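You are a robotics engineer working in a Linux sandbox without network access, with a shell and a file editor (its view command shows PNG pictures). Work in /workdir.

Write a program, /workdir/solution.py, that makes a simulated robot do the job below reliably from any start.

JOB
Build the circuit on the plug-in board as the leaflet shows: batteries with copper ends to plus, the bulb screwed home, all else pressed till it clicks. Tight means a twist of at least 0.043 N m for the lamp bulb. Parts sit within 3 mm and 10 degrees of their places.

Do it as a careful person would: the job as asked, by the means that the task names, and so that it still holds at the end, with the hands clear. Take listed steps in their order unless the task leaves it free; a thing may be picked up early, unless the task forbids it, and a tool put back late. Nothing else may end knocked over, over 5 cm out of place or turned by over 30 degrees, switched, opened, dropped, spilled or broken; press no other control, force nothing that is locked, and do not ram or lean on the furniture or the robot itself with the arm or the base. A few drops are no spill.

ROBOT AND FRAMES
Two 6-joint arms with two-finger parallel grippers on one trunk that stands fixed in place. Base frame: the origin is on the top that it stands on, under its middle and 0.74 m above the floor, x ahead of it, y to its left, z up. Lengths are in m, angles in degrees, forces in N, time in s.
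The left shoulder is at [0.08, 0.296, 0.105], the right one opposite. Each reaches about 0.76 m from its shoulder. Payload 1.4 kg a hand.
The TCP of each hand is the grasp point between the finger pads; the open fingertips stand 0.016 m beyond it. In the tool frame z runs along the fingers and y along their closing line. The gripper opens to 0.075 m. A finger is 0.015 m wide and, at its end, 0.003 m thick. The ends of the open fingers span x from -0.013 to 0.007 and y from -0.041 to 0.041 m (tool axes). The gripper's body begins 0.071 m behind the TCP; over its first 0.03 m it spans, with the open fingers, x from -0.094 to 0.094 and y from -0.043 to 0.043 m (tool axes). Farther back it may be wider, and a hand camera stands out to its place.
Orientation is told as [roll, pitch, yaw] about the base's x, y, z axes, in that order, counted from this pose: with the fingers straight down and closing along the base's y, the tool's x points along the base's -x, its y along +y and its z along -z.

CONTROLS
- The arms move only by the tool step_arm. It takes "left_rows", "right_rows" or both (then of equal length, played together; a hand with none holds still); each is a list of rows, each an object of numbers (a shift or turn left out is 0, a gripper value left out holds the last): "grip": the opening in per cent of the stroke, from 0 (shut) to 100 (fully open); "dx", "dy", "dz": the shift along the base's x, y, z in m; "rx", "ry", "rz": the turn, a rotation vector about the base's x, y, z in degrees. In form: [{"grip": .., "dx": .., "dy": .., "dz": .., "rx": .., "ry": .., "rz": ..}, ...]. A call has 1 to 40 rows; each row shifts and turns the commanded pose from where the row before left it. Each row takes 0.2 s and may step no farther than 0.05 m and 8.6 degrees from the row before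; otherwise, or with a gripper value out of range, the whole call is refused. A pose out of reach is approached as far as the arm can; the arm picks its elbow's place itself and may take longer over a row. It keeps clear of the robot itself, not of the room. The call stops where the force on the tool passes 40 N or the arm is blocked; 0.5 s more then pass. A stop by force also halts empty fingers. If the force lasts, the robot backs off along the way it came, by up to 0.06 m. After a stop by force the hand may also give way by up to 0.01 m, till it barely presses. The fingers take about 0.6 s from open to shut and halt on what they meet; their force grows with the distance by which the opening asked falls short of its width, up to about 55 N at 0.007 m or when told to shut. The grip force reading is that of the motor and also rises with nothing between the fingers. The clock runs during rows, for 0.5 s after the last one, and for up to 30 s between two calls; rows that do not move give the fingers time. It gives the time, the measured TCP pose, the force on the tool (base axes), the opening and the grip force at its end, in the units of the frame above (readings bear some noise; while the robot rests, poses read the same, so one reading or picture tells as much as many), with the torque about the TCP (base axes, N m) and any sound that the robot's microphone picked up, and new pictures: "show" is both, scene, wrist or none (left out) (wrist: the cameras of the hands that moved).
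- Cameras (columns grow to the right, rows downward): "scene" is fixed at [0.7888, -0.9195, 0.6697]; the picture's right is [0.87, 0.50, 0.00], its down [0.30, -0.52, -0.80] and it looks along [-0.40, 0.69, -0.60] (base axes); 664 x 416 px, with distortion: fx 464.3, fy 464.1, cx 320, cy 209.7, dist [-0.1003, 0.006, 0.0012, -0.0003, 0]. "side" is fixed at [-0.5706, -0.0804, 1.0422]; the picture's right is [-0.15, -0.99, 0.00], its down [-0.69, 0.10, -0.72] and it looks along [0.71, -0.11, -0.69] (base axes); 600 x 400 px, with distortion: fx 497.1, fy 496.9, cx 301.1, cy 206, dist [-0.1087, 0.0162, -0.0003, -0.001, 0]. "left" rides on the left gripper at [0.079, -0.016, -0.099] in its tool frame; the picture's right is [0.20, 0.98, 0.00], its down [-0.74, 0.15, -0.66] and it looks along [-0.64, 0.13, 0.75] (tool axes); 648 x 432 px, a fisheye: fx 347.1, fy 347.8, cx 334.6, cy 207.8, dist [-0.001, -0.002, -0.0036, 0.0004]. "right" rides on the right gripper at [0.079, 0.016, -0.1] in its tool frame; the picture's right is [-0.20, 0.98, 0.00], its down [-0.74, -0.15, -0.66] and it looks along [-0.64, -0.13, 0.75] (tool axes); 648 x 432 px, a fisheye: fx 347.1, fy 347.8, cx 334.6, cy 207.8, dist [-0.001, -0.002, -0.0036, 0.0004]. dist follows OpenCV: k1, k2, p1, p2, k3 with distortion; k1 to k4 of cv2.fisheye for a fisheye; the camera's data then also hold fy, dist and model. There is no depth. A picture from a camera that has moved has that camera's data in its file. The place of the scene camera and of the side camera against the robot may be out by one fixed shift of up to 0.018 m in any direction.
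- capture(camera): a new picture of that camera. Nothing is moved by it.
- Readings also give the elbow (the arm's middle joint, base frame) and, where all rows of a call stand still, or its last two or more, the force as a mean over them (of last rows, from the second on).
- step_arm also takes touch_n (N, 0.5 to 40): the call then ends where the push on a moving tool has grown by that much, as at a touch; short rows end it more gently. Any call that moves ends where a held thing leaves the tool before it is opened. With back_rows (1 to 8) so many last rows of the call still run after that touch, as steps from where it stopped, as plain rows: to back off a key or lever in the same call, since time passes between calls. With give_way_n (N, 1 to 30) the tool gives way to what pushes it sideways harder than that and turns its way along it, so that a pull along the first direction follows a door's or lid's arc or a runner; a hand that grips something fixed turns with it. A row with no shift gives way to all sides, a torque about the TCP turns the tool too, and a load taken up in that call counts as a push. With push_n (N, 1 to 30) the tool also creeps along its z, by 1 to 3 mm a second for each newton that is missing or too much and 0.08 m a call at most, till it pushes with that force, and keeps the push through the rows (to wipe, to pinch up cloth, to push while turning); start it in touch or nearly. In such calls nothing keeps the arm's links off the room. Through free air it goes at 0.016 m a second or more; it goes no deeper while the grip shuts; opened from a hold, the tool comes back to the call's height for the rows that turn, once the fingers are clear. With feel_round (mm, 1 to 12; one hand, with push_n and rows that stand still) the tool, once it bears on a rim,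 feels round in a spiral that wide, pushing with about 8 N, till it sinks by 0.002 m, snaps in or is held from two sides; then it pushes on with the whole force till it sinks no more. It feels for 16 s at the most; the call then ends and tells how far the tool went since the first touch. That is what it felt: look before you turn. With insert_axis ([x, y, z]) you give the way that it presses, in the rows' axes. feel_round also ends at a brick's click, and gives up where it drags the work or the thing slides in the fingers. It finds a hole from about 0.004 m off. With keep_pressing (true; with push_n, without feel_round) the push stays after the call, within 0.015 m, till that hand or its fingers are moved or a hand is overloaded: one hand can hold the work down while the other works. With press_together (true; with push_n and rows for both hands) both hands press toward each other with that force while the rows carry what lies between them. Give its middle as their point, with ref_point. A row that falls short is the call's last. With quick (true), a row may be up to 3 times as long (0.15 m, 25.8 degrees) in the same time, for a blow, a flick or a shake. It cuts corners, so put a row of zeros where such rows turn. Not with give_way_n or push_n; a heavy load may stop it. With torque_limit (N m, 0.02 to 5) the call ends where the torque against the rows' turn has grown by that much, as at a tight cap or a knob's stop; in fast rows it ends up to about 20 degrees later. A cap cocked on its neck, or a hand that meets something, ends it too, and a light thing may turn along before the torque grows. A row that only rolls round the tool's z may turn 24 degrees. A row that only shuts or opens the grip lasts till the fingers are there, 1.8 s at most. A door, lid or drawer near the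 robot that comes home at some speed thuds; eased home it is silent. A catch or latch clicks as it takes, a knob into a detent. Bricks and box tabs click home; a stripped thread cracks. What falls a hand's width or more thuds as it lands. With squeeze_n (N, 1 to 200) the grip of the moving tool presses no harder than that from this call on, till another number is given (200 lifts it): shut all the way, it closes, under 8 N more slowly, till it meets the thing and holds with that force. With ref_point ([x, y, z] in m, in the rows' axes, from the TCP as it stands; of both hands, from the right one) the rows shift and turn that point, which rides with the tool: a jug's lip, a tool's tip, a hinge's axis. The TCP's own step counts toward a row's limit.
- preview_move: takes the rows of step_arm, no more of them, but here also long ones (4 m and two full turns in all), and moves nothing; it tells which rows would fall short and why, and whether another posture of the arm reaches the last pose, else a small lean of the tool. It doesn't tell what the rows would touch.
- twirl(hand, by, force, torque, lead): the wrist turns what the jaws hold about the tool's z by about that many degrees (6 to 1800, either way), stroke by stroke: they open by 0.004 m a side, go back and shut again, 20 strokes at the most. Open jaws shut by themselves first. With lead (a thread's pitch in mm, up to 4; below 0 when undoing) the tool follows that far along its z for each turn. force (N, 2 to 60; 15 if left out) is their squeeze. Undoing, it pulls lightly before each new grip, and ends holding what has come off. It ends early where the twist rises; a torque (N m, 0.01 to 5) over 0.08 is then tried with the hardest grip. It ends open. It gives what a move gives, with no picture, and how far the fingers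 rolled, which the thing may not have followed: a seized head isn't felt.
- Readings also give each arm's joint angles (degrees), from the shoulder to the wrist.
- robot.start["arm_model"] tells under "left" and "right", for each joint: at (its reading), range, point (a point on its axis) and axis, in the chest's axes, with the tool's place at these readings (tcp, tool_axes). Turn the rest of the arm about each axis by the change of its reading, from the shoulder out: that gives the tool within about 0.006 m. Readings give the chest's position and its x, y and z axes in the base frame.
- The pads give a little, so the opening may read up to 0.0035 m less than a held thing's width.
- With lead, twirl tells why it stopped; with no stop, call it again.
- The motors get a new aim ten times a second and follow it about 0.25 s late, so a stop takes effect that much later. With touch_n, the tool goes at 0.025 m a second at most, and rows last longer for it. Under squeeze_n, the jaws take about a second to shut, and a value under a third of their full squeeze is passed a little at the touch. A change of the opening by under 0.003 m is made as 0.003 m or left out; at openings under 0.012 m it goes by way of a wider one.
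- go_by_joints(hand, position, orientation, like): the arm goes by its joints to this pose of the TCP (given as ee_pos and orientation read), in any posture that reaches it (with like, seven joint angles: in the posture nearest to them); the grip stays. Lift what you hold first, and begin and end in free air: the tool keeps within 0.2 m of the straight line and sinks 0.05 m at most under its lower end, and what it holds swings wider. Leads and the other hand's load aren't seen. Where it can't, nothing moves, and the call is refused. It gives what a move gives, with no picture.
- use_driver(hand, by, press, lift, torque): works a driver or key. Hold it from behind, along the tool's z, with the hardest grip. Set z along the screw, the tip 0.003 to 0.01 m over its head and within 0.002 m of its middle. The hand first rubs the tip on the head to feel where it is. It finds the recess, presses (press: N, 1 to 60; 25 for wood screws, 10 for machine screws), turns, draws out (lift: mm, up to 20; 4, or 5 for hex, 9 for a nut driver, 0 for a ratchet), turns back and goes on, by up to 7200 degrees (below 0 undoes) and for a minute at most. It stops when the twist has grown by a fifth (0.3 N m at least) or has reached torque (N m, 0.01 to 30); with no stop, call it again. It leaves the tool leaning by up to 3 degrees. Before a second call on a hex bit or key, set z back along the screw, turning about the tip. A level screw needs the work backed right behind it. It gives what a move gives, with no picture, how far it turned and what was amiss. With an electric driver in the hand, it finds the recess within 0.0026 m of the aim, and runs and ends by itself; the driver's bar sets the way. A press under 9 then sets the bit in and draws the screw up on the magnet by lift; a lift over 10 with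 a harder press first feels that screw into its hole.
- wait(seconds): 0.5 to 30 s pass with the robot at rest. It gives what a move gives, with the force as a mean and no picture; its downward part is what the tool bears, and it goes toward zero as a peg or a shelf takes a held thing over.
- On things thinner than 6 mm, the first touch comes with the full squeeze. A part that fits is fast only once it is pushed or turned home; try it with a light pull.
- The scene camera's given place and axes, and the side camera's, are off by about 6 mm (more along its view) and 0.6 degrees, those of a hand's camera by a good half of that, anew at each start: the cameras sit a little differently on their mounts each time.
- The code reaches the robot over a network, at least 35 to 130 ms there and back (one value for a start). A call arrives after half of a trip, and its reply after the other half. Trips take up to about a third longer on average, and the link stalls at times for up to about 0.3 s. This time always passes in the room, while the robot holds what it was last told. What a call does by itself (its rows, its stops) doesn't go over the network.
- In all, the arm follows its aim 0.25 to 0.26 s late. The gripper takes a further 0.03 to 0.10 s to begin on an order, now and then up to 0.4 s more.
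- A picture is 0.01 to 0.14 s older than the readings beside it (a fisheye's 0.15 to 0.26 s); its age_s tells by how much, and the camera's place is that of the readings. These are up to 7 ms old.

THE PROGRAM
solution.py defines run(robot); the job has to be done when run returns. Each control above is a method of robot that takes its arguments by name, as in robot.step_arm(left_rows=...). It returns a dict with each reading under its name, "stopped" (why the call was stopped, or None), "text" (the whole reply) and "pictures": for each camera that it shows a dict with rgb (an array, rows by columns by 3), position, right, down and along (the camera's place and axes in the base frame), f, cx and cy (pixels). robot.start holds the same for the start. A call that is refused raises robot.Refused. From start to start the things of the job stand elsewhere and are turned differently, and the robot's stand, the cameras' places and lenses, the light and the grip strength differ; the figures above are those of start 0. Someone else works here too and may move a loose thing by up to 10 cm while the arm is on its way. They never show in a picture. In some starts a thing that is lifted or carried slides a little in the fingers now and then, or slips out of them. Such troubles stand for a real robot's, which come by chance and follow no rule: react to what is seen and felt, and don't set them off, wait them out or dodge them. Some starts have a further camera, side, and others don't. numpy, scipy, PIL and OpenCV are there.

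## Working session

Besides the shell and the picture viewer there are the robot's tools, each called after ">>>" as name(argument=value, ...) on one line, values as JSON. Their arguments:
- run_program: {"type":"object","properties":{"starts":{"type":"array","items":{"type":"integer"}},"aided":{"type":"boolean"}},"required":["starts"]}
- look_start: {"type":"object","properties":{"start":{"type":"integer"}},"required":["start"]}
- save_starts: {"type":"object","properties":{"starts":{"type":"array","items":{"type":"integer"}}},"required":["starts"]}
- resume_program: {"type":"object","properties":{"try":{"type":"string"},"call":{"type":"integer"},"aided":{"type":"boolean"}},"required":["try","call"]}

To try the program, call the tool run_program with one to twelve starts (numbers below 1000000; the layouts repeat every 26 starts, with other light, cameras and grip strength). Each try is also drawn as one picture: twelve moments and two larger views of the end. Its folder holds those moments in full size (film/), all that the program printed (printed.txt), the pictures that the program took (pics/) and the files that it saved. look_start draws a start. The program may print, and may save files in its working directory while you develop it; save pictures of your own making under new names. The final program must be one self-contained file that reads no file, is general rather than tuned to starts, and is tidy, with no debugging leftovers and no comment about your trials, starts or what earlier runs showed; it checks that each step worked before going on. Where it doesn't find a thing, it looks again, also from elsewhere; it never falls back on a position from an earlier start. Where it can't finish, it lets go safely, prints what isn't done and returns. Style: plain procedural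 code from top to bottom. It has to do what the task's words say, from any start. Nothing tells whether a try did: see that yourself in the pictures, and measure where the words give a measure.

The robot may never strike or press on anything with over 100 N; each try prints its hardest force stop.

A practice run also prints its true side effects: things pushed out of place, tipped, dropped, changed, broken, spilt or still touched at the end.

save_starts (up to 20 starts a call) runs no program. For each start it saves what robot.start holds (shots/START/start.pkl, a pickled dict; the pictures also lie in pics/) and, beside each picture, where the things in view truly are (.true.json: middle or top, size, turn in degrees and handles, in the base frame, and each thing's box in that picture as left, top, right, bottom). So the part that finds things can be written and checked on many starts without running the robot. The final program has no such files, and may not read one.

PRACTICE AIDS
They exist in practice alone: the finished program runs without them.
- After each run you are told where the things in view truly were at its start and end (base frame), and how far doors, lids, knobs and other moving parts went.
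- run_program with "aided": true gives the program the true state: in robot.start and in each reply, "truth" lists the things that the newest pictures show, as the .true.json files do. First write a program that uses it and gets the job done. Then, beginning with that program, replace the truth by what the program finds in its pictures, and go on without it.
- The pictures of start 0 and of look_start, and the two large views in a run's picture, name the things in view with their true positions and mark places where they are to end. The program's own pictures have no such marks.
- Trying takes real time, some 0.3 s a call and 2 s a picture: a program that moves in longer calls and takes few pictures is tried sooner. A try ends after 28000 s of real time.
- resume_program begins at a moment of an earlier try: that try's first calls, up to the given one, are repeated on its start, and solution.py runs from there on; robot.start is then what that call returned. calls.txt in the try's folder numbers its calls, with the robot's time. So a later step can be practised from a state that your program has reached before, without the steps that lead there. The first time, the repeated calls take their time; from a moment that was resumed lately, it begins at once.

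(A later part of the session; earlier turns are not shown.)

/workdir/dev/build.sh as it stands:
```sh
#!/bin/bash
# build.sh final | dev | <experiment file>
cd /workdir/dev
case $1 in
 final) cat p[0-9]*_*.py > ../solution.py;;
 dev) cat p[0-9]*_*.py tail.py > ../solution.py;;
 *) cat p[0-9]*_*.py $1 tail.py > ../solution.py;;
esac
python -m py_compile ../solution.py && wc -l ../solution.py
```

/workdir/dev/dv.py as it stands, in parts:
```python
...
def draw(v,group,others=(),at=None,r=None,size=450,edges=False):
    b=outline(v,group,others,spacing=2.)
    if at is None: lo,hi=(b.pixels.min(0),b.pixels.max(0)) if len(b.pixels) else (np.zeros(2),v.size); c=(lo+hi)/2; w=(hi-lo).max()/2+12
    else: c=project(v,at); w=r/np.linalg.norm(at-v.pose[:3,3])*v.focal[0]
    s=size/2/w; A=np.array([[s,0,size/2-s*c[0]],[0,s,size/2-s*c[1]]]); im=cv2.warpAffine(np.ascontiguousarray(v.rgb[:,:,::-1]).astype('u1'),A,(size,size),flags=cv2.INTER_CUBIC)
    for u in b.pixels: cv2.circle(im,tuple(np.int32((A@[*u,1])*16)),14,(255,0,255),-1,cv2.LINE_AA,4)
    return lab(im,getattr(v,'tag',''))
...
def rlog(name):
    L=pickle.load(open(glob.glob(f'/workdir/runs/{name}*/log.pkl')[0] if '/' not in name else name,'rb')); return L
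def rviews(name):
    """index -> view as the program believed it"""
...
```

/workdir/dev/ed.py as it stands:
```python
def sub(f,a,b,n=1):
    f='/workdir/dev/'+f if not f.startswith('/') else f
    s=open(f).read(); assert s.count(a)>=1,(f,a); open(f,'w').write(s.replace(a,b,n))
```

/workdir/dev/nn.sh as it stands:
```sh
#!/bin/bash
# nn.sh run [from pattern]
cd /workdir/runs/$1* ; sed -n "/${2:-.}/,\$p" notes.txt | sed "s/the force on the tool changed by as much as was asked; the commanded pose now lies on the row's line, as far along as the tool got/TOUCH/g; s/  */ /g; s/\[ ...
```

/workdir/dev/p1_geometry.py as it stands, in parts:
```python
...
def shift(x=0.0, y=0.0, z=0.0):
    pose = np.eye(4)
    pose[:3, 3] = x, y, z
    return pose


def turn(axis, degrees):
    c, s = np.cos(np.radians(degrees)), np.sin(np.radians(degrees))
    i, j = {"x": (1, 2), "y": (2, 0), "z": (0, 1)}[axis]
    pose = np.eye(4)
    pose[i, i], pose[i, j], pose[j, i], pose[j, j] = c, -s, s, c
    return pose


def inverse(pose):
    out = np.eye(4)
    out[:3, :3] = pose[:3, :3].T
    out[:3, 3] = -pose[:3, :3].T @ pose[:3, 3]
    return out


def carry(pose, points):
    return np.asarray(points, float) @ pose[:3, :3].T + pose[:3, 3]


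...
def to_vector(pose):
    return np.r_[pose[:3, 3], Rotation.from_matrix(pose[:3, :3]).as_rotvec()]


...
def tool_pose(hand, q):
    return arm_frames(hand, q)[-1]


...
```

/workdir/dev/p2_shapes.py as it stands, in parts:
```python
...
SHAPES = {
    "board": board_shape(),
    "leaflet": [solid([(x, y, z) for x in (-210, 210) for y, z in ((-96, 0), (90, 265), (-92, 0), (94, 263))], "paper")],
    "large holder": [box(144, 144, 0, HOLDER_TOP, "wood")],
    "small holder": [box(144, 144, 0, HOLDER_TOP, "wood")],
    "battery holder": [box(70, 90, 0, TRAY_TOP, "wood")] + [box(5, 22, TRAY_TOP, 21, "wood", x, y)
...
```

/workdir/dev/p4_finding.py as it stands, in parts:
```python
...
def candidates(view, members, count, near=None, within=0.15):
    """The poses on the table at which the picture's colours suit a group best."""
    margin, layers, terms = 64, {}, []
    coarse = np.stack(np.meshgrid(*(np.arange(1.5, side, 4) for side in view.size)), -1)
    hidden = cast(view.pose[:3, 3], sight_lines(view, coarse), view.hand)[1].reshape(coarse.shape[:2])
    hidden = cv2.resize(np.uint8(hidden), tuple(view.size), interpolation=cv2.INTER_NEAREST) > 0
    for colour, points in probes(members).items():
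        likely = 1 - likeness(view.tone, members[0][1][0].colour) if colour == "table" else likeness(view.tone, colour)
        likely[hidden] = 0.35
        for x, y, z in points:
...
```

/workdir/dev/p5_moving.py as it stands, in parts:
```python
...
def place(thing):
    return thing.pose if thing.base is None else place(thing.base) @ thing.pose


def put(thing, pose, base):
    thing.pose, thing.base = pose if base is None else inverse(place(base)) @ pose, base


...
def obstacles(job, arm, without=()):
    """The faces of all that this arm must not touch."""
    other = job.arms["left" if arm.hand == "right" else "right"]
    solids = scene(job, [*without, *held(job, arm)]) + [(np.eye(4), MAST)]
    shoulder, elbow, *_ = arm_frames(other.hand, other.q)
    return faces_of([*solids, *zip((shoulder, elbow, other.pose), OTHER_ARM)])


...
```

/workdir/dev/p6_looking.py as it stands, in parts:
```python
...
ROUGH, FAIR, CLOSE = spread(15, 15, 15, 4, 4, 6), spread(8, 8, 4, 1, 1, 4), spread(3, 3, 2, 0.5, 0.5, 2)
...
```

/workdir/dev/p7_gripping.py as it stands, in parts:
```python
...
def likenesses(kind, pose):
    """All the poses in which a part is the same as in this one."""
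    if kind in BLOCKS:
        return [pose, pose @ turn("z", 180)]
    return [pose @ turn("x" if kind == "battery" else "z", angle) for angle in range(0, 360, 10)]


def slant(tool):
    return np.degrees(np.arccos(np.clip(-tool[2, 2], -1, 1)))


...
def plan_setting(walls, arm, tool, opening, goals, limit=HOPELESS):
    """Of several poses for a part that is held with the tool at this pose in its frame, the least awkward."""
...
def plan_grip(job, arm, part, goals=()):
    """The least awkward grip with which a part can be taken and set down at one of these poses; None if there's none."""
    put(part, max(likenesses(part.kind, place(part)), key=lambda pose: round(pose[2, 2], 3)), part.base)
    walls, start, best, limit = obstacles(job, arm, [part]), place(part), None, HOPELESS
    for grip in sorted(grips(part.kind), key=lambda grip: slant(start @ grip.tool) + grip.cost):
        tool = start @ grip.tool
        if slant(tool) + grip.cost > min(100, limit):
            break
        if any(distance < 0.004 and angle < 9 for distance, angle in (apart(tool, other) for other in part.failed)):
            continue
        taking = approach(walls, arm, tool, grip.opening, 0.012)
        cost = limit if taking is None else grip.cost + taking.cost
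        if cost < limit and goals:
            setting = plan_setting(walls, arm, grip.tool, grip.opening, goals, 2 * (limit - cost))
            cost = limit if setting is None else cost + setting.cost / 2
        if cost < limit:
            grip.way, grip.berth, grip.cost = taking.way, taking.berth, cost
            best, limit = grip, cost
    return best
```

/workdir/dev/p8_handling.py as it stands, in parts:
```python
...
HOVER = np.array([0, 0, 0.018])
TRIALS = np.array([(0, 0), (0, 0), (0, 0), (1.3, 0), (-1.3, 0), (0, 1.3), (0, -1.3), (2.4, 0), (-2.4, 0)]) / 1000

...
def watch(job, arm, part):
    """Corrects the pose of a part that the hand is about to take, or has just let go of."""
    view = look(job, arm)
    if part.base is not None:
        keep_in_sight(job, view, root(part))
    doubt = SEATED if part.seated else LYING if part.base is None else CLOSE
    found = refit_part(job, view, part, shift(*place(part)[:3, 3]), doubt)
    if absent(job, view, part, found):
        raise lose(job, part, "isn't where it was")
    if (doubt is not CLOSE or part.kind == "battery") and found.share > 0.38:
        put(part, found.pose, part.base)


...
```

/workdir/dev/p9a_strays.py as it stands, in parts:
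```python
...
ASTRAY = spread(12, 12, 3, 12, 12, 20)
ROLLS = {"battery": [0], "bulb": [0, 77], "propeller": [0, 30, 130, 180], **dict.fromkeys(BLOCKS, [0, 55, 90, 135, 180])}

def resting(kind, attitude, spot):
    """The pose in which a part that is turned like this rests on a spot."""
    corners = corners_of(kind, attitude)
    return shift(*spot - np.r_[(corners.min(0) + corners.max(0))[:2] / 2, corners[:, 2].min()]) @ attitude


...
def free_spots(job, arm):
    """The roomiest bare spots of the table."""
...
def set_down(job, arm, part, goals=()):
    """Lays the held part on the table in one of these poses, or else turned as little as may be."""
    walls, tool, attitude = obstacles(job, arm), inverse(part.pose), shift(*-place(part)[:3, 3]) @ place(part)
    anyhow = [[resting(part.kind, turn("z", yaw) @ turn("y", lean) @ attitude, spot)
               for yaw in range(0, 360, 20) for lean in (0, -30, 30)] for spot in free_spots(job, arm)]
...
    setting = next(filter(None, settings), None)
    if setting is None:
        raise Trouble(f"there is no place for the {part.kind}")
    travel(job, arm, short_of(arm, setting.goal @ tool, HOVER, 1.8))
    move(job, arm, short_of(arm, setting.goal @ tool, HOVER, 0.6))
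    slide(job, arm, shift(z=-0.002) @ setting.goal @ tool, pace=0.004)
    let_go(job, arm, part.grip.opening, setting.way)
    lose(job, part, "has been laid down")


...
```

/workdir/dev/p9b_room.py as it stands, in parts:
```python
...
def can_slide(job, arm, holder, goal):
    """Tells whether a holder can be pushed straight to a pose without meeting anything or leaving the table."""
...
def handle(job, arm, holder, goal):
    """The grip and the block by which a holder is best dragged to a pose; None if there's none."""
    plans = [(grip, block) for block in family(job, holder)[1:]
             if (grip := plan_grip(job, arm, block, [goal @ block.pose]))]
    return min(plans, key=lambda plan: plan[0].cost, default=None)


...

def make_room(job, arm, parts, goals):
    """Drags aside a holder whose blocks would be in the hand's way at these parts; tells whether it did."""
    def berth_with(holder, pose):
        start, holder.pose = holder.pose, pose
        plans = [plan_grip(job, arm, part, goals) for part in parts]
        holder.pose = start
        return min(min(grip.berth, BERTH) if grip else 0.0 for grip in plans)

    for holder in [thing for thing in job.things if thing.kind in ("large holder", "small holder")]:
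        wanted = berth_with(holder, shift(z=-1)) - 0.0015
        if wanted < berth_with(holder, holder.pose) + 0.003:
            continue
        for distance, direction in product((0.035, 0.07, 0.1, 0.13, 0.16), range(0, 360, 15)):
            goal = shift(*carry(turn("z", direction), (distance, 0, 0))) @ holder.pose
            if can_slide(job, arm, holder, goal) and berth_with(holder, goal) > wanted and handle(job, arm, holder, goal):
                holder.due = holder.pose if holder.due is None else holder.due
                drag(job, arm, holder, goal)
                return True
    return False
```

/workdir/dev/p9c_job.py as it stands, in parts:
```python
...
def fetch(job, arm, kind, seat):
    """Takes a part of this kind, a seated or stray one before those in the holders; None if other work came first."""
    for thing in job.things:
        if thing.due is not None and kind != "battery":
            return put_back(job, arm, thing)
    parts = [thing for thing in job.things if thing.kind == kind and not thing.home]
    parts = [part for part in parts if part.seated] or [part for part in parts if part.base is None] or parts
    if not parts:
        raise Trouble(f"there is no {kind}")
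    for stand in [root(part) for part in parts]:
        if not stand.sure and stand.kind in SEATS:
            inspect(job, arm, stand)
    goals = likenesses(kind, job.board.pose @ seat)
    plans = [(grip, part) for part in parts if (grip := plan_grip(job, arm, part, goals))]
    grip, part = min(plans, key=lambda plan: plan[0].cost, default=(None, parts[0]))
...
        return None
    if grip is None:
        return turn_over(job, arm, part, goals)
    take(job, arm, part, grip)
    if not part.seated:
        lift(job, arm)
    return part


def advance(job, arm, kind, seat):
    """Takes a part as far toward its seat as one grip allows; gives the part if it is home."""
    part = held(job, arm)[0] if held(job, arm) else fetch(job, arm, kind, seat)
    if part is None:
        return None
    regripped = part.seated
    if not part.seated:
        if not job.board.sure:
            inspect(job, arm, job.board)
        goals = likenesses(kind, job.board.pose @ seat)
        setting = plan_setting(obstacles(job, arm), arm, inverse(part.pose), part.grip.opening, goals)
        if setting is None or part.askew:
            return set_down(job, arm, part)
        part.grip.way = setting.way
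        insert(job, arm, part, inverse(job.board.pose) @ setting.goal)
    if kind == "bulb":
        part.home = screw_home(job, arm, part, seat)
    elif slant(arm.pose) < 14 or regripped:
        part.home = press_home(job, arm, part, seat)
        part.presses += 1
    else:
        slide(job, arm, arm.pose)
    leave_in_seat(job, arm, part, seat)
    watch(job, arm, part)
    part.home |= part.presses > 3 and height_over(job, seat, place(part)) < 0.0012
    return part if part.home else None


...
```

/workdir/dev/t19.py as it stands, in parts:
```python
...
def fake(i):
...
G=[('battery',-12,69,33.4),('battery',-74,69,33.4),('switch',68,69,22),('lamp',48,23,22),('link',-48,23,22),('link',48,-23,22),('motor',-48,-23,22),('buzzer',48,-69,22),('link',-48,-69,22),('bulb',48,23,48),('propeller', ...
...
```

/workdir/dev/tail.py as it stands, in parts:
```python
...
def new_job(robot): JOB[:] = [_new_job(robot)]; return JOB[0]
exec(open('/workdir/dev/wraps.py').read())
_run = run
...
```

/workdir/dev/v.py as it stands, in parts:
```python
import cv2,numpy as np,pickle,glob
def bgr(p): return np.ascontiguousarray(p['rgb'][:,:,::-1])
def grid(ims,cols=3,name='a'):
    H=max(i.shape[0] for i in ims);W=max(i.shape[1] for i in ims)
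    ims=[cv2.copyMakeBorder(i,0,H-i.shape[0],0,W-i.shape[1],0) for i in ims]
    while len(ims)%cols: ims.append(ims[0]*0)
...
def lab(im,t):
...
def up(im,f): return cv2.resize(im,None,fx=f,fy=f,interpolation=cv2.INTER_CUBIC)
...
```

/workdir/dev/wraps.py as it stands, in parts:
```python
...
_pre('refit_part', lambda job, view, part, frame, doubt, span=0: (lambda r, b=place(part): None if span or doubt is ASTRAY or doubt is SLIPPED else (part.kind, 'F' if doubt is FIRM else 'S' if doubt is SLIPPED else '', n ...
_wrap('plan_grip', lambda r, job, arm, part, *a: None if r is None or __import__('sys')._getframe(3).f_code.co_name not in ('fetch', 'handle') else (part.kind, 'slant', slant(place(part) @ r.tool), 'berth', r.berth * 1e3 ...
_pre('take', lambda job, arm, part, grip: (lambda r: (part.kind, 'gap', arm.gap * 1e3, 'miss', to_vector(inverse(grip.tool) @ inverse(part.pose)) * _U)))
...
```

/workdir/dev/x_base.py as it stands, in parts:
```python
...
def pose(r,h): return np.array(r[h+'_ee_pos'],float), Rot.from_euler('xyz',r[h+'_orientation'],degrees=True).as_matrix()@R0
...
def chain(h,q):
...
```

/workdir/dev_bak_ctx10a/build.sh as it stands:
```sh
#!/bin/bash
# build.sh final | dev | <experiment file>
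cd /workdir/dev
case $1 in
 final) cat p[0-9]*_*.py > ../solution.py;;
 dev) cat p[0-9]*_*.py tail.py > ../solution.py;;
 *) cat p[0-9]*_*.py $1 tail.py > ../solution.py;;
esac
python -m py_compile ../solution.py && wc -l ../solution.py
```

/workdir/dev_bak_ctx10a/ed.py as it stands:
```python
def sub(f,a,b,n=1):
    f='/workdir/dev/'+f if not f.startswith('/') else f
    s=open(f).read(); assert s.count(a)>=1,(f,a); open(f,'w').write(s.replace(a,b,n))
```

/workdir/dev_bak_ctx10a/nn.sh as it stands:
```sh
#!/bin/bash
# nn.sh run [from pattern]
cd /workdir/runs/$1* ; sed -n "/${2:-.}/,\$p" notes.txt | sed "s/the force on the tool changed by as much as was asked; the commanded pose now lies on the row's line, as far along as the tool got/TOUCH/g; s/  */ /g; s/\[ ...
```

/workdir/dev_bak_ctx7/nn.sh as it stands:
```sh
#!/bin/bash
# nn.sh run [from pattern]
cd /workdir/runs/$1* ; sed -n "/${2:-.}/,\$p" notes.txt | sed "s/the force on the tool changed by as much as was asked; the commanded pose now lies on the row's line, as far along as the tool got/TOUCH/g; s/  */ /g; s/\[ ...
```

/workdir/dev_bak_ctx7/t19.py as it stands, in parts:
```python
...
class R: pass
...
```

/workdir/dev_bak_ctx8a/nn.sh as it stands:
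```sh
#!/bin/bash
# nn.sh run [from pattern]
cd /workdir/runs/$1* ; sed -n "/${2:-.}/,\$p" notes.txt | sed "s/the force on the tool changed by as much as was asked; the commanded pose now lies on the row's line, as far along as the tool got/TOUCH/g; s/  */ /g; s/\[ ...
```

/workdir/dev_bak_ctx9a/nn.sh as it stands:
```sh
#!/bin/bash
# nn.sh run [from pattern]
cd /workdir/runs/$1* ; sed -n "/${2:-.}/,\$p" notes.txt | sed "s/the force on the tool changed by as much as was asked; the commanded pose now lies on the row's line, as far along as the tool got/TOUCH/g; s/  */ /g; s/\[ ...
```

```bash
cd /workdir/dev && ./nn.sh 032_start342 . 150 | awk '($1>=40 && $1<=61) || ($1>=80 && $1<=108)' | grep -v -E "detect|learn"; ./nn.sh 032_start336 . 150 | awk '($1>=130 && $1<=160) || ($1>=408 && $1<=426)' | grep -v -E "detect|learn"
```

```text
41 t86 follow battery holder [0.88 3.16 0.74 -0.09 0.02 0.62] 0.85 226 0.85 z 1.55
44 t91 follow battery holder [-1.14 -3.55 -2.87 0.01 1.51 -0.79] 0.69 361 0.81 z -1.87
44 t91 refit_part battery [-4.28 1.27 0.71 -0.11 -0.39 1.19] 0.65 97 0.84
46 t93 follow battery holder [0.61 -0.63 -0.38 0.02 0.25 -0.16] 0.63 391 0.8 z -2.26
46 t93 refit_part battery [-1.36 0.42 0.47 -0.07 -0.24 0.19] 0.49 101 0.83
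49 t97 take battery gap 13.0 miss [-2.05 -0. -0.59 -0. 0.04 -0. ]
52 t102 follow board [1.78 0.43 1.77 -0.26 -0.22 0.03] 0.88 1198 0.69 z 0.25
54 t106 follow board [-1.44 -2.68 -0.24 0.11 0.02 -0.06] 0.76 1494 0.82 z -0.04
54 t106 refit_part battery F [0.09 -0.08 0.09 -0. 0. -0. ] 0.1 58 0.3
54 t106 insert Trouble: the battery has slid in the fingers
54 t106 advance Trouble: the battery has slid in the fingers
56 t108 follow board [-0.55 -1.3 0.11 0.11 0.09 0.05] 0.63 1683 0.85 z 0.06
56 t108 refit_part battery F [-0.02 -0.04 0.07 0. 0.01 0. ] 1.0 32 0.99
58 t110 follow board [-0.5 -0.16 -0.18 0. 0.05 0.07] 0.6 1782 0.83 z -0.12
58 t110 refit_part battery F [-0.05 -0.06 0.1 0. 0.01 0. ] 0.97 32 0.97
61 t116 move insert z 47.21 sl 57.18 n 2 F [0.1 0.7 0.6] T [-0.03 0. 0.01]
61 t116 insert battery slant 57.18 [0.36 0.87 4.72 0.69 -0.21 -0.25] F [0.1 0.7 0.6]
82 t143 follow battery holder [1.6 -4.45 -0.73 -0.05 -0.21 -1.63] 0.64 251 0.88 z -3.01
82 t143 refit_part battery [-1.76 -1.1 0.63 -0.04 -0.12 0.91] 0.61 75 0.86
84 t145 follow battery holder [2.85 2.76 0.41 0.41 -0.3 0.73] 0.57 313 0.86 z -2.71
84 t145 refit_part battery [-2.11 1.17 -0.7 -0.03 -0.1 0.59] 0.37 94 0.78
87 t150 take battery gap 13.4 miss [-1.22 -0. 0.03 -0. -0.11 -0. ]
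90 t156 follow board [-1.66 -3.06 0.25 0.2 0.03 0.09] 0.67 1845 0.79 z 0.2
90 t156 refit_part battery F [-0.1 -0.63 -0.1 -0. 0. -0. ] 0.19 62 0.72
90 t156 insert Trouble: the battery has slid in the fingers
90 t156 advance Trouble: the battery has slid in the fingers
95 t165 set_down battery [250.82 -380.64 15.38]
95 t165 advance False
97 t167 patches battery wrist 1 [246. -379. 0.]
99 t168 follow board [3.74 2.98 -0.09 -0.3 -0.2 -0.11] 0.63 902 0.67 z 0.11
99 t168 patches battery wrist 1 [245. -381. 0.]
101 t173 refit_part battery [-0.64 -0.52 -0.75 -0.95 -1.14 0.34] 0.93 75 0.95
101 t173 refit_part battery [2.25 -0.35 0.57 -0.3 0.35 7.24] 0.6 75 0.97
101 t173 refit_part battery [1.91 -0.56 0.46 -0.3 0.38 7.28] 0.59 75 0.97
101 t173 refit_part battery [-0.8 -0.84 -0.77 -0.46 -1.47 0.65] 0.84 75 0.94
101 t173 refit_part battery [-0.71 -0.58 -0.32 -0.38 -0.85 0.07] 0.95 74 0.94
101 t173 identify battery True [251.95 -384.88 7.12] tilt 2.07 None
104 t177 refit_part battery [-0.73 1.93 0.9 0.28 -0.21 0.23] 0.87 103 0.99
106 t178 refit_part battery [0.03 0.83 -0.44 -0.83 -0.52 -0.66] 0.81 115 0.98
108 t181 take battery gap 13.0 miss [-0.32 0. 0.56 0. -0.08 0. ]
132 t278 follow battery holder [0.33 -1.9 -0.18 0.09 0.3 -0.47] 0.73 271 0.8 z -1.4
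132 t278 refit_part battery [-0.29 0.21 -0.14 -0.01 -0.02 0.35] 0.54 80 0.49
134 t280 follow battery holder [-0.96 1.5 0.46 0.01 0.05 1.01] 0.75 274 0.85 z -0.91
134 t280 refit_part battery [-1.67 0.11 0.67 0.01 0.03 -0.89] 0.66 71 0.48
137 t284 take battery gap 12.9 miss [-6.92 -0. -1.65 -0. -1.35 -0. ]
140 t291 follow board [1. -1.65 1.46 -0.33 -0.32 0.26] 0.61 1757 0.79 z 0.18
140 t291 refit_part battery F [0.04 0.61 0.1 0. -0. 0. ] 0.01 74 0.4
140 t291 insert Trouble: the battery has slid in the fingers
140 t291 advance Trouble: the battery has slid in the fingers
145 t305 set_down battery [145.58 -64.34 11.83]
145 t305 advance False
146 t305 ! play<move<w<travel {'right hand out of reach, approached as far as the arm can': "row 2 (row 2: the arm would meet the robot's body; short 
149 t310 patches battery fixed 1 [163. -75. 0.]
151 t313 follow board [-0.86 0.9 -1.58 0.19 0.35 -0.33] 0.7 1038 0.72 z -1.4
151 t313 patches battery wrist 1 [152. -71. 0.]
153 t315 refit_part battery [-0.04 -1.72 -0.3 -1.23 -0.33 0.01] 0.89 54 0.84
153 t315 refit_part battery [-0.09 -1.82 -0.15 0.44 0.38 -0.25] 0.85 55 0.84
153 t315 refit_part battery [0.03 -1.93 -0.13 0.76 0.29 -0.07] 0.87 54 0.84
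153 t315 refit_part battery [-0.28 -1.08 -0.08 -1.09 -0.2 -1.06] 0.87 55 0.84
153 t315 refit_part battery [0.06 -4.43 -1.45 -0.97 -0.39 -1.29] 0.53 58 0.79
153 t315 refit_part battery [0.63 -5.17 -1.68 -1.11 -0.12 -1.13] 0.53 59 0.81
153 t315 refit_part battery [0.43 -4.66 -1.5 -1.03 0.02 -1.58] 0.53 59 0.81
153 t315 refit_part battery [0.15 -4.42 -1.41 -0.97 0.01 -1.66] 0.53 59 0.8
153 t315 identify battery True [151.75 -64.74 8.21] tilt 2.31 None
156 t319 refit_part battery [-0.82 1.82 0.84 -0.48 -0.29 0.67] 0.76 103 0.97
158 t320 refit_part battery [0.81 -1.59 2.63 -2.43 -0.23 -0.63] 0.83 115 0.84
160 t323 take battery gap 13.0 miss [-0.08 0. -0.35 0. 0.13 0. ]
409 t663 follow bulb holder [5.05 -1.75 1.74 0.16 0.5 1.19] 0.83 310 0.94 z -2.43
409 t663 refit_part bulb [-1.84 -0.24 2.95 0. 0. 0.07] 0.94 63 0.99
411 t664 follow bulb holder [0.35 0.37 1.31 -0.3 0.58 -0.46] 0.83 333 0.9 z -1.11
411 t664 refit_part bulb [-1.55 0.11 2.56 -0.06 -0. 0.06] 0.78 77 0.95
414 t669 take bulb gap 18.5 miss [-0.39 -0. 0.45 0. 0.08 -0. ]
417 t674 follow board [-0.42 0.42 -0.16 0.16 -0.11 0.14] 0.76 1285 0.86 z 0.23
417 t674 refit_part bulb F [-0.04 -0.01 -0.17 -0. 0.01 0. ] 0.56 61 0.82
419 t676 follow board [0.6 -0.14 -0.14 -0.05 0.03 -0.11] 0.76 1331 0.88 z 0.09
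419 t676 refit_part bulb F [0.44 -0.54 0.22 0. 0. 0. ] 0.37 59 0.85
419 t676 insert Trouble: the bulb has slid in the fingers
419 t676 advance Trouble: the bulb has slid in the fingers
421 t680 follow board [-0.62 0.15 -0.34 -0.12 -0.07 0.18] 0.77 1560 0.77 z -0.25
421 t680 refit_part bulb F [0.24 0. 0.11 0. -0. 0. ] 0.68 60 0.75
423 t681 follow board [0.37 -0.26 -0.15 -0.02 0.13 -0.12] 0.72 1687 0.79 z -0.4
423 t681 refit_part bulb F [0.3 0.09 0.17 -0. -0. 0. ] 0.57 61 0.76
426 t685 move insert z 73.3 sl 6.23 n 2 F [1.1 1. 2.1] T [-0.03 -0.02 -0.02]
426 t685 insert bulb slant 6.23 [1.54 2.19 2.42 0.27 0.03 0.3 ] F [1.1 1. 2.1]
```

```bash
cd /workdir/dev && sed -n '/^def crop/,/^def cp/p' dv.py | head -30; cat > t59.py <<'EOF'
from dv import *
import sys
ims=[]
for spec in sys.argv[1:]:
    n,kind,idx=spec.split(':'); V=rviews(n); L=rlog(n)
    for i in map(int,idx.split(',')):
        v=V[i]; c=carry(v.tool,(0,0,.007))
        for T in (v.before,v.after):
            k,p,b=min([t for t in T if t[0]==kind],key=lambda t:np.linalg.norm(t[1][:3,3]-c))
            if T is v.before: ims.append(draw(v,[(p,SHAPES[k])],at=p[:3,3],r=.045,size=300)); p0=p
            elif b=='tool': print(n,i,'in hand before',to_vector(inverse(v.tool)@p0)*U,'change',to_vector(inverse(inverse(v.tool)@p0)@inverse(v.tool)@p)*U)
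    del V
while len(ims)%5: ims.append(0*ims[0])
cv2.imwrite('/workdir/v/a.jpg',np.vstack([np.hstack(ims[k:k+5]) for k in range(0,len(ims),5)]))
EOF
python t59.py 032_start342:battery:46,54,56,84,90 032_start336:battery:134,140 032_start336:bulb:417,419,421
```

```text
def crop(v,at,r=0.05,size=430,things=None,over=True):
    things=v.after if things is None else things
    return draw(v,[(T,SHAPES[k]) for k,T,_ in things] if over else [(shift(z=-5),SHAPES['link'])],at=at,r=r,size=size)
def where(v,kind,base='tool'): return [T for k,T,b in v.after if k==kind and b==base][0]
def tune2(make,P,cases,steps=(.8,.4,.2),reach=2.5):
    """cases: (view, pose, kind, others); make(**P)->dict kind->shape"""
    P=dict(P)
    def tot(P):
        S=make(**P); a=n=0
        for v,T,k,oth in cases:
            b=outline(v,[(T,S[k])],oth,spacing=1.5)
            if len(b.points)<5: continue
            o,s=find_edges(v,b,reach); w=np.clip((s-.15)/.3,0,1); a+=(w*np.minimum(o*o,2.)+(1-w)*2).sum(); n+=len(o)
        return a/n
    best=tot(P); print('start %.3f'%best)
    for st in steps:
      for rep in range(2):
        for k in P:
            for sg in (1,-1):
                moved=False
                while True:
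                    Q=dict(P);Q[k]=round(Q[k]+sg*st,2)
                    try: c=tot(Q)
                    except Exception: break
                    if c<best-3e-4: best,P,moved=c,Q,True
                    else: break
                if moved: break
    print('%.3f'%best,P); return P
def residuals(v,T,shape,oth):
    b=outline(v,[(T,shape)],oth,spacing=1.5); o,s=find_edges(v,b,4); mm=o*np.linalg.norm(b.points-v.pose[:3,3],axis=1)/v.focal[0]*1e3
032_start342 54 in hand before [   0.7826    0.       13.8683   -6.6561 -139.0452  -18.3057] change [ 4.2539  1.6222 -2.0007 -0.0003 15.055   4.012 ]
032_start342 56 in hand before [  -0.9669    1.0491   18.4036   -8.5463 -123.6185  -16.284 ] change [ 0.  0. -0.  0.  0.  0.]
032_start342 90 in hand before [   4.0716    0.        9.7884    9.7565 -133.2136   23.4892] change [-2.6703  1.4451  0.5897  0.0024  8.5255 -3.1214]
032_start336 140 in hand before [  10.2413    0.       10.982   -24.0297 -120.6854  -49.9895] change [-3.6514 -4.136   4.7804  0.008   1.2794  1.2535]
032_start336 417 in hand before [ -2.6527   0.      28.8489 -68.8591 166.2407  -0.0492] change [ 0.  0.  0.  0. -0. -0.]
032_start336 419 in hand before [ -2.6527   0.      28.8489 -68.8591 166.2407  -0.0492] change [-1.873  -2.3841  0.735  -4.2394  4.2757 -0.0055]
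032_start336 421 in hand before [   0.3586   -0.3614   28.1182   66.7794 -161.1981   -3.4274] change [ 0. -0. -0.  0. -0. -0.]
```

View /workdir/v/a.jpg

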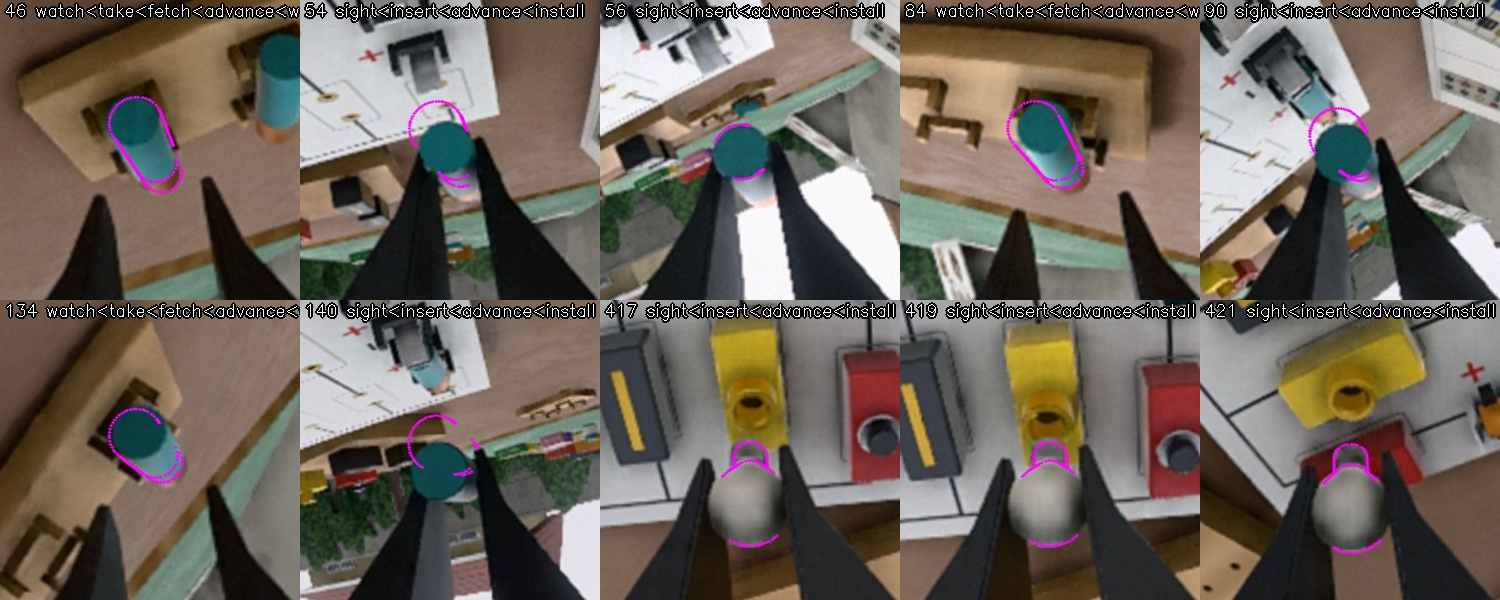

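```bash
cd /workdir/dev && cat > t60.py <<'EOF'
from t19 import *
for i in range(int(sys.argv[1]),26,2):
    job,arm=fake(i); s='%2d'%i
    for k,*g in G:
        g=job.board.pose@shift(*np.array(g)/1e3); goals=likenesses(k,g); parts=[p for p in job.things if p.kind==k and not p.home]
        o=[(b,p) for p in parts if (b:=plan_grip(job,arm,p,goals))]
        if k=='battery': fr=[b for p in parts if (b:=plan_grip(job,arm,p))]; s+=' | free %s'%(['b%.0f'%(b.berth*1e3) for b in sorted(fr,key=lambda b:b.cost)][:1])
        if not o: s+=' NONE '; put(parts[0],g,job.board); parts[0].home=True; continue
        b,p=min(o,key=lambda x:x[0].cost); st=plan_setting(obstacles(job,arm,[p]),arm,b.tool,b.opening,goals)
        if k=='battery' or min(st.berth,b.berth)<.014: s+=' %s %2.0f/%2.0f b%2.0f/%2.0f'%(k[:3],slant(place(p)@b.tool),slant(st.goal@b.tool),b.berth*1e3,st.berth*1e3)
        put(p,st.goal,job.board); p.home=True
    print(s,flush=True)
EOF
(python t60.py 0 > /tmp/a0.txt 2>&1 &) ; python t60.py 1 > /tmp/a1.txt 2>&1; sleep 8; cat /tmp/a0.txt /tmp/a1.txt | sort -n
```

```text
 0 | free ['b15'] bat 32/25 b15/50 | free ['b20'] bat 38/30 b20/62
 1 | free ['b15'] bat 55/45 b17/17 | free ['b8'] bat 55/55 b 8/ 6
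 2 | free ['b1'] bat 57/55 b 1/17 | free [] NONE 
 3 | free ['b13'] bat 41/30 b14/34 | free ['b5'] bat 50/25 b 5/34
 4 | free ['b4'] bat 48/40 b 4/29 | free ['b4'] bat 52/48 b 4/ 7
 5 | free ['b1'] bat 54/40 b 1/29 | free [] NONE 
 6 | free ['b15'] bat 52/45 b19/22 | free ['b4'] bat 47/45 b 4/26
 7 | free ['b17'] bat 41/40 b17/23 | free ['b15'] bat 45/35 b15/22
 8 | free ['b36'] bat 22/20 b36/45 | free ['b21'] bat 27/25 b21/35
 9 | free ['b24'] bat 52/45 b24/23 | free ['b11'] bat 45/35 b13/50
10 | free ['b25'] bat 33/15 b25/56 | free ['b19'] bat 45/ 7 b18/50
11 | free ['b24'] bat 52/45 b24/23 | free ['b19'] bat 57/45 b19/19
12 | free ['b15'] bat 40/21 b15/50 | free ['b13'] bat 42/35 b13/12
13 | free ['b35'] bat  0/ 0 b35/71 | free ['b23'] bat  0/ 0 b23/71 swi 20/20 b13/71
14 | free ['b67'] bat  5/ 5 b67/67 | free ['b60'] bat 10/ 0 b64/64
15 | free ['b15'] bat 41/30 b15/29 | free ['b13'] bat 36/36 b13/15
16 | free ['b35'] bat  0/ 0 b35/71 | free ['b16'] bat  5/ 5 b16/52
17 | free ['b11'] bat 52/45 b24/19 | free ['b11'] bat 54/40 b 2/11
18 | free ['b21'] bat 45/ 5 b21/67 | free ['b13'] bat 55/ 7 b13/48
19 | free ['b72'] bat  5/ 5 b72/74 | free ['b49'] bat  5/ 5 b49/72
20 | free ['b24'] bat 51/40 b31/18 | free ['b18'] bat 57/40 b25/16
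21 | free ['b14'] bat 38/35 b14/27 | free ['b15'] bat 32/25 b15/67
22 | free ['b43'] bat  0/ 0 b43/71 | free ['b45'] bat 10/10 b45/62
23 | free ['b49'] bat 27/25 b49/35 | free ['b47'] bat 31/30 b53/24
24 | free [] NONE  | free [] NONE 
25 | free ['b17'] bat 38/25 b17/50 | free ['b16'] bat 45/30 b19/51
```

```bash
cd /workdir/dev && python - <<'EOF'
from ed import sub
sub('p8_handling.py','''    if (doubt is not CLOSE or part.kind == "battery") and found.share > 0.38:''','''    if doubt is not CLOSE and found.share > 0.38:''')
sub('p8_handling.py','''TRIALS = np.array([(0, 0), (0, 0), (0, 0), (1.3, 0), (-1.3, 0), (0, 1.3), (0, -1.3), (2.4, 0), (-2.4, 0)]) / 1000''',
'''TRIALS = np.array([(0, 0), (0, 0), (0, 0), (1.3, 0), (-1.3, 0), (0, 1.3), (0, -1.3), (2.4, 0), (-2.4, 0), (3.6, 0),
                   (-3.6, 0)]) / 1000''')
sub('p7_gripping.py','''        cost = limit if taking is None else grip.cost + taking.cost
        if cost < limit and goals:
''','''        cost, setting = limit if taking is None else grip.cost + taking.cost, taking
        if cost < limit and goals:
''')
sub('p7_gripping.py',"taking.way, taking.berth, cost","taking.way, min(taking.berth, setting.berth), cost")
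open('p7_gripping.py','a').write('''

def best_plan(job, arm, parts, goals=()):
    """The best grip on any of these parts, or None, and that part."""
    plans = [(grip, part) for part in parts if (grip := plan_grip(job, arm, part, goals))]
    return min(plans, key=lambda plan: plan[0].cost, default=(None, parts[0]))


def cramped(kind, plan):
    """Tells whether a plan is missing, or is one for a battery that leaves the hand little room."""
    return plan is None or kind == "battery" and plan.berth < 0.01
''')
f='p9c_job.py'
sub(f,'''    plans = [(grip, part) for part in parts if (grip := plan_grip(job, arm, part, goals))]
    grip, part = min(plans, key=lambda plan: plan[0].cost, default=(None, parts[0]))
    if kind == "battery" and (grip is None or grip.berth < 0.01) and make_room(job, arm, parts, goals):
        return None
''','''    grip, part = best_plan(job, arm, parts, goals)
    if kind == "battery" and cramped(kind, grip):
        grip, part = best_plan(job, arm, parts)
        if cramped(kind, grip) and make_room(job, arm, parts):
            return None
''')
sub(f,"if setting is None or part.askew:","if cramped(kind, setting) or part.askew:")
f='p9b_room.py'
sub(f,"def make_room(job, arm, parts, goals):","def make_room(job, arm, parts):")
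sub(f,"plan_grip(job, arm, part, goals) for part in parts]","plan_grip(job, arm, part) for part in parts]")
f='p9a_strays.py'
sub(f,'''    """Lays the held part on the table in one of these poses, or else turned as little as may be."""
    walls, tool, attitude = obstacles(job, arm), inverse(part.pose), shift(*-place(part)[:3, 3]) @ place(part)
    anyhow = [[resting(part.kind, turn("z", yaw) @ turn("y", lean) @ attitude, spot)
               for yaw in range(0, 360, 20) for lean in (0, -30, 30)] for spot in free_spots(job, arm)]
    settings = (plan_setting(walls, arm, tool, part.grip.opening, choices) for choices in [goals, *anyhow])
''','''    """Lays the held part on the table in one of these poses, or else as nearly at rest as may be."""
    walls, tool = obstacles(job, arm), inverse(part.pose)
    anyhow = ([resting(part.kind, turn("z", yaw) @ pose @ tool @ turn("y", angle) @ part.pose, spot)
               for yaw in range(0, 360, 20) for pose in likenesses(part.kind, turn("x", roll)) for angle in {lean, -lean}]
              for lean, roll, spot in product((0, 12, 25, 45), ROLLS[part.kind][:2], free_spots(job, arm)))
    settings = (plan_setting(walls, arm, tool, part.grip.opening, choices) for choices in chain([goals], anyhow))
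''')
sub(f,'"bulb": [0, 77]','"bulb": [77, 0]')
sub('wraps.py',"not in ('fetch', 'handle')","not in ('best_plan', 'handle')")
EOF
cat > t49.py <<'EOF'
from t19 import *
def drag(job,arm,holder,goal):
    g,b=handle(job,arm,holder,goal); d=(goal-holder.pose)[:2,3]
    print('   drag',holder.kind,'%.0f mm dir %.0f by %s slant %.0f'%(np.hypot(*d)*1e3,np.degrees(np.arctan2(d[1],d[0]))%360,b.kind,slant(place(b)@g.tool)),end=''); holder.pose=goal
class Done(Exception): pass
def travel(job,arm,q): print(' table at',(tool_pose(arm.hand,q)[:3,3]*1e3).round(),'slant %.0f'%slant(tool_pose(arm.hand,q)),end=''); raise Done
make_room.__globals__.update(drag=drag,travel=travel)
for i in map(int,sys.argv[1:]):
    job,arm=fake(i); t0=time.time(); print(i,end=' ')
    for k,*g in G[:2]:
        goals=likenesses(k,job.board.pose@shift(*np.array(g)/1e3)); parts=[p for p in job.things if p.kind==k and not p.home]
        for _ in range(4):
            b,p=best_plan(job,arm,parts,goals)
            if cramped(k,b):
                b,p=best_plan(job,arm,parts)
                if cramped(k,b) and make_room(job,arm,parts): continue
            break
        if not b: print(' NONE',end=''); continue
        print(' | %2.0f b%2.0f c%3.0f'%(slant(place(p)@b.tool),b.berth*1e3,b.cost),end='')
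        p.pose,p.base,p.grip=inverse(b.tool),arm,b
        st=plan_setting(obstacles(job,arm),arm,b.tool,b.opening,goals)
        if cramped(k,st):
            try: set_down(job,arm,p)
            except Done: pass
        put(p,goals[0],job.board); p.home=True
    print(' %.0fs'%(time.time()-t0),flush=True)
EOF
(python t49.py 1 2 3 4 12 > /tmp/a0.txt 2>&1 &) ; python t49.py 5 6 17 24 > /tmp/a1.txt 2>&1; sleep 15; cat /tmp/a0.txt /tmp/a1.txt
```

```text
1  | 55 b17 c112   drag large holder 35 mm dir 180 by lamp slant 0 | 52 b19 c100 13s
2    drag large holder 70 mm dir 210 by lamp slant 5 | 57 b15 c110 | 60 b17 c124 35s
3  | 41 b14 c 82   drag large holder 35 mm dir 0 by lamp slant 5 | 50 b15 c100 5s
4    drag large holder 100 mm dir 225 by lamp slant 0 | 45 b22 c 69 | 45 b34 c 45 table at [ 275. -380.   47.] slant 44 47s
12  | 40 b15 c 76 | 42 b12 c 91 3s
5    drag large holder 130 mm dir 225 by lamp slant 10 | 50 b14 c 87 | 52 b20 c 98 49s
6  | 52 b19 c 98   drag large holder 35 mm dir 180 by lamp slant 0 | 50 b16 c 89 13s
17  | 52 b19 c102 | 55 b11 c 73 table at [ 277. -408.   53.] slant 43 6s
24    drag large holder 100 mm dir 30 by link slant 40 | 50 b14 c 86 | 52 b18 c 87 table at [ 436. -422.   48.] slant 45 41s
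```

```bash
cd /workdir/dev && python - <<'EOF'
from ed import sub
f='p9b_room.py'
sub(f,'''            if can_slide(job, arm, holder, goal) and berth_with(holder, goal) > wanted and handle(job, arm, holder, goal):
''','''            plan = can_slide(job, arm, holder, goal) and handle(job, arm, holder, goal)
            if plan and plan[0].cost < 50 and berth_with(holder, goal) > wanted:
''')
EOF
(python t49.py 2 4 > /tmp/a0.txt 2>&1 &) ; python t49.py 5 24 > /tmp/a1.txt 2>&1; sleep 5; cat /tmp/a0.txt /tmp/a1.txt; ./build.sh dev
```

```text
2    drag large holder 70 mm dir 210 by lamp slant 5 | 57 b15 c110 | 60 b17 c124 36s
4    drag large holder 100 mm dir 225 by lamp slant 0 | 45 b22 c 69 | 45 b34 c 45 table at [ 275. -380.   47.] slant 44 48s
5    drag large holder 130 mm dir 225 by lamp slant 10 | 50 b14 c 87 | 52 b20 c 98 47s
24    drag large holder 130 mm dir 210 by lamp slant 5 | 50 b17 c 86 | 52 b18 c 69 table at [ 252. -389.   50.] slant 51 50s
1950 ../solution.py
```

>>> run_program(starts=[357,362,368,386])

```text
start 357: the program ran to its end; ended at 673 s after 447 calls; force stops 0; side effects: none; picture: runs/033_start357/film.png
truly, at the start (base frame, m): circuit board middle [0.406, -0.166, 0.02], turned -28.0 degrees; battery middle [0.475, -0.46, 0.023], turned -27.0 degrees; battery middle [0.495, -0.421, 0.023], turned -27.0 degrees; switch block middle [0.605, -0.359, 0.035], turned -43.0 degrees; link block middle [0.195, -0.084, 0.03], turned -40.0 degrees; lamp block middle [0.546, -0.305, 0.036], turned -43.0 degrees; motor block middle [0.171, -0.004, 0.048], turned -40.0 degrees; link block middle [0.601, -0.246, 0.03], turned -43.0 degrees; link block middle [0.659, -0.3, 0.03], turned -43.0 degrees; buzzer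 block middle [0.254, -0.015, 0.035], turned -40.0 degrees; lamp bulb middle [0.155, 0.114, 0.03], turned -46.0 degrees; toy propeller middle [0.197, 0.148, 0.023], turned -46.0 degrees; battery holder middle [0.485, -0.442, 0.011], turned -27.0 degrees; large block holder middle [0.603, -0.302, 0.013], turned -43.0 degrees; bulb holder middle [0.181, 0.139, 0.011], turned -46.0 degrees; small block holder middle [0.198, -0.027, 0.013], turned -40.0 degrees
truly, at the end (base frame, m): circuit board middle [0.406, -0.166, 0.02], turned -28.0 degrees; battery middle [0.428, -0.099, 0.033], turned -28.0 degrees; battery middle [0.373, -0.07, 0.034], turned -28.0 degrees; switch block middle [0.499, -0.137, 0.031], turned -28.0 degrees; link block middle [0.375, -0.123, 0.026], turned 152.0 degrees; lamp block middle [0.459, -0.168, 0.032], turned -28.0 degrees; motor block middle [0.353, -0.163, 0.044], turned 152.0 degrees; link block middle [0.438, -0.209, 0.026], turned -28.0 degrees; link block middle [0.331, -0.204, 0.026], turned -28.0 degrees; buzzer block middle [0.416, -0.249, 0.031], turned 152.0 degrees; lamp bulb middle [0.459, -0.168, 0.06], turned 61.0 degrees; toy propeller middle [0.354, -0.159, 0.08], turned 82.0 degrees
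The circuit is built.
calls 448 pics 106 real 1021 cpu 57

start 362: the program ran to its end; ended at 865 s after 577 calls; force stops 0; side effects: none; picture: runs/033_start362/film.png
truly, at the start (base frame, m): circuit board middle [0.369, -0.211, 0.02], turned -62.0 degrees; battery middle [0.703, -0.499, 0.023], turned -21.0 degrees; battery middle [0.719, -0.458, 0.023], turned -21.0 degrees; switch block middle [0.559, -0.423, 0.035], turned -41.0 degrees; link block middle [0.236, -0.06, 0.03], turned -43.0 degrees; lamp block middle [0.498, -0.37, 0.036], turned -41.0 degrees; motor block middle [0.216, 0.021, 0.048], turned -43.0 degrees; link block middle [0.551, -0.31, 0.03], turned -41.0 degrees; link block middle [0.611, -0.362, 0.03], turned -41.0 degrees; buzzer block middle [0.297, 0.005, 0.035], turned -43.0 degrees; lamp bulb middle [0.062, 0.082, 0.03], turned -43.0 degrees; toy propeller middle [0.103, 0.118, 0.023], turned -43.0 degrees; small block holder middle [0.241, -0.003, 0.013], turned -43.0 degrees; leaflet middle [0.616, -0.013, 0.133], turned -45.0 degrees; bulb holder middle [0.087, 0.108, 0.011], turned -43.0 degrees; large block holder middle [0.555, -0.366, 0.013], turned -41.0 degrees
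truly, at the end (base frame, m): circuit board middle [0.37, -0.211, 0.02], turned -62.0 degrees; battery middle [0.424, -0.167, 0.033], turned -61.0 degrees; battery middle [0.395, -0.113, 0.033], turned -62.0 degrees; switch block middle [0.463, -0.239, 0.031], turned -62.0 degrees; link block middle [0.367, -0.158, 0.026], turned 118.0 degrees; lamp block middle [0.413, -0.243, 0.032], turned -61.0 degrees; motor block middle [0.327, -0.18, 0.044], turned -61.0 degrees; link block middle [0.372, -0.264, 0.026], turned -62.0 degrees; link block middle [0.286, -0.201, 0.026], turned -62.0 degrees; buzzer block middle [0.331, -0.286, 0.031], turned 118.0 degrees; lamp bulb middle [0.413, -0.243, 0.06], turned -27.0 degrees; toy propeller middle [0.326, -0.184, 0.08], turned -102.0 degrees
the battery holder has moved; trying again
The circuit is built.
calls 578 pics 129 real 1360 cpu 111

start 368: the program ran to its end; ended at 743 s after 504 calls; force stops 0; side effects: none; picture: runs/033_start368/film.png
truly, at the start (base frame, m): circuit board middle [0.379, -0.212, 0.02], turned -41.0 degrees; battery middle [0.685, -0.45, 0.023], turned -14.0 degrees; battery middle [0.696, -0.407, 0.023], turned -14.0 degrees; switch block middle [0.499, -0.459, 0.035], turned -47.0 degrees; link block middle [0.219, -0.059, 0.03], turned -42.0 degrees; lamp block middle [0.445, -0.401, 0.036], turned -47.0 degrees; motor block middle [0.197, 0.021, 0.048], turned -42.0 degrees; link block middle [0.504, -0.346, 0.03], turned -47.0 degrees; link block middle [0.558, -0.405, 0.03], turned -47.0 degrees; buzzer block middle [0.279, 0.008, 0.035], turned -42.0 degrees; lamp bulb middle [0.053, 0.08, 0.03], turned -64.0 degrees; toy propeller middle [0.103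, 0.1, 0.023], turned -64.0 degrees; small block holder middle [0.223, -0.002, 0.013], turned -42.0 degrees; bulb holder middle [0.085, 0.096, 0.011], turned -64.0 degrees; large block holder middle [0.501, -0.403, 0.013], turned -47.0 degrees; leaflet middle [0.645, -0.1, 0.133], turned -36.0 degrees
truly, at the end (base frame, m): circuit board middle [0.38, -0.212, 0.02], turned -41.0 degrees; battery middle [0.368, -0.111, 0.033], turned -41.0 degrees; battery middle [0.415, -0.152, 0.033], turned -41.0 degrees; switch block middle [0.476, -0.204, 0.031], turned -41.0 degrees; link block middle [0.358, -0.164, 0.026], turned 139.0 degrees; lamp block middle [0.431, -0.226, 0.032], turned -41.0 degrees; motor block middle [0.328, -0.198, 0.044], turned 139.0 degrees; link block middle [0.401, -0.261, 0.026], turned -41.0 degrees; link block middle [0.298, -0.233, 0.026], turned -41.0 degrees; buzzer block middle [0.371, -0.296, 0.031], turned 139.0 degrees; lamp bulb middle [0.431, -0.226, 0.06], turned -76.0 degrees; toy propeller middle [0.331, -0.202, 0.08], turned -50.0 degrees
the battery needs another grip; trying again
The circuit is built.
calls 505 pics 109 real 1175 cpu 75

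start 386: the program ran to its end; ended at 717 s after 498 calls; force stops 0; side effects: none; picture: runs/033_start386/film.png
truly, at the start (base frame, m): circuit board middle [0.348, 0.274, 0.02], turned -121.0 degrees; battery middle [0.09, -0.09, 0.023], turned -102.0 degrees; battery middle [0.133, -0.099, 0.023], turned -102.0 degrees; switch block middle [0.138, 0.073, 0.035], turned -138.0 degrees; link block middle [0.465, 0.471, 0.03], turned -149.0 degrees; lamp block middle [0.198, 0.127, 0.036], turned -138.0 degrees; motor block middle [0.549, 0.468, 0.048], turned -149.0 degrees; link block middle [0.251, 0.067, 0.03], turned -138.0 degrees; link block middle [0.192, 0.014, 0.03], turned -138.0 degrees; buzzer block middle [0.511, 0.394, 0.035], turned -149.0 degrees; lamp bulb middle [0.613, 0.602, 0.03], turned -156.0 degrees; toy propeller middle [0.631, 0.55, 0.023], turned -156.0 degrees; battery holder middle [0.11, -0.095, 0.011], turned -102.0 degrees; large block holder middle [0.195, 0.07, 0.013], turned -138.0 degrees; leaflet middle [0.551, 0.033, 0.133], turned -131.0 degrees; small block holder middle [0.519, 0.45, 0.013], turned -149.0 degrees
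truly, at the end (base frame, m): circuit board middle [0.347, 0.274, 0.02], turned -121.0 degrees; battery middle [0.444, 0.303, 0.033], turned -121.0 degrees; battery middle [0.413, 0.25, 0.033], turned -122.0 degrees; switch block middle [0.371, 0.18, 0.031], turned -121.0 degrees; link block middle [0.312, 0.351, 0.026], turned -121.0 degrees; lamp block middle [0.342, 0.221, 0.032], turned 60.0 degrees; motor block middle [0.352, 0.327, 0.044], turned -121.0 degrees; link block middle [0.302, 0.245, 0.026], turned 59.0 degrees; link block middle [0.391, 0.304, 0.026], turned 59.0 degrees; buzzer block middle [0.263, 0.268, 0.031], turned -120.0 degrees; lamp bulb middle [0.342, 0.221, 0.06], turned 159.0 degrees; toy propeller middle [0.347, 0.327, 0.08], turned 179.0 degrees
the bulb has slid in the fingers; trying again
the bulb has slid in the fingers; trying again
the propeller has slid in the fingers; trying again
the propeller has slid in the fingers; trying again
The circuit is built.
calls 499 pics 130 real 1241 cpu 106
```

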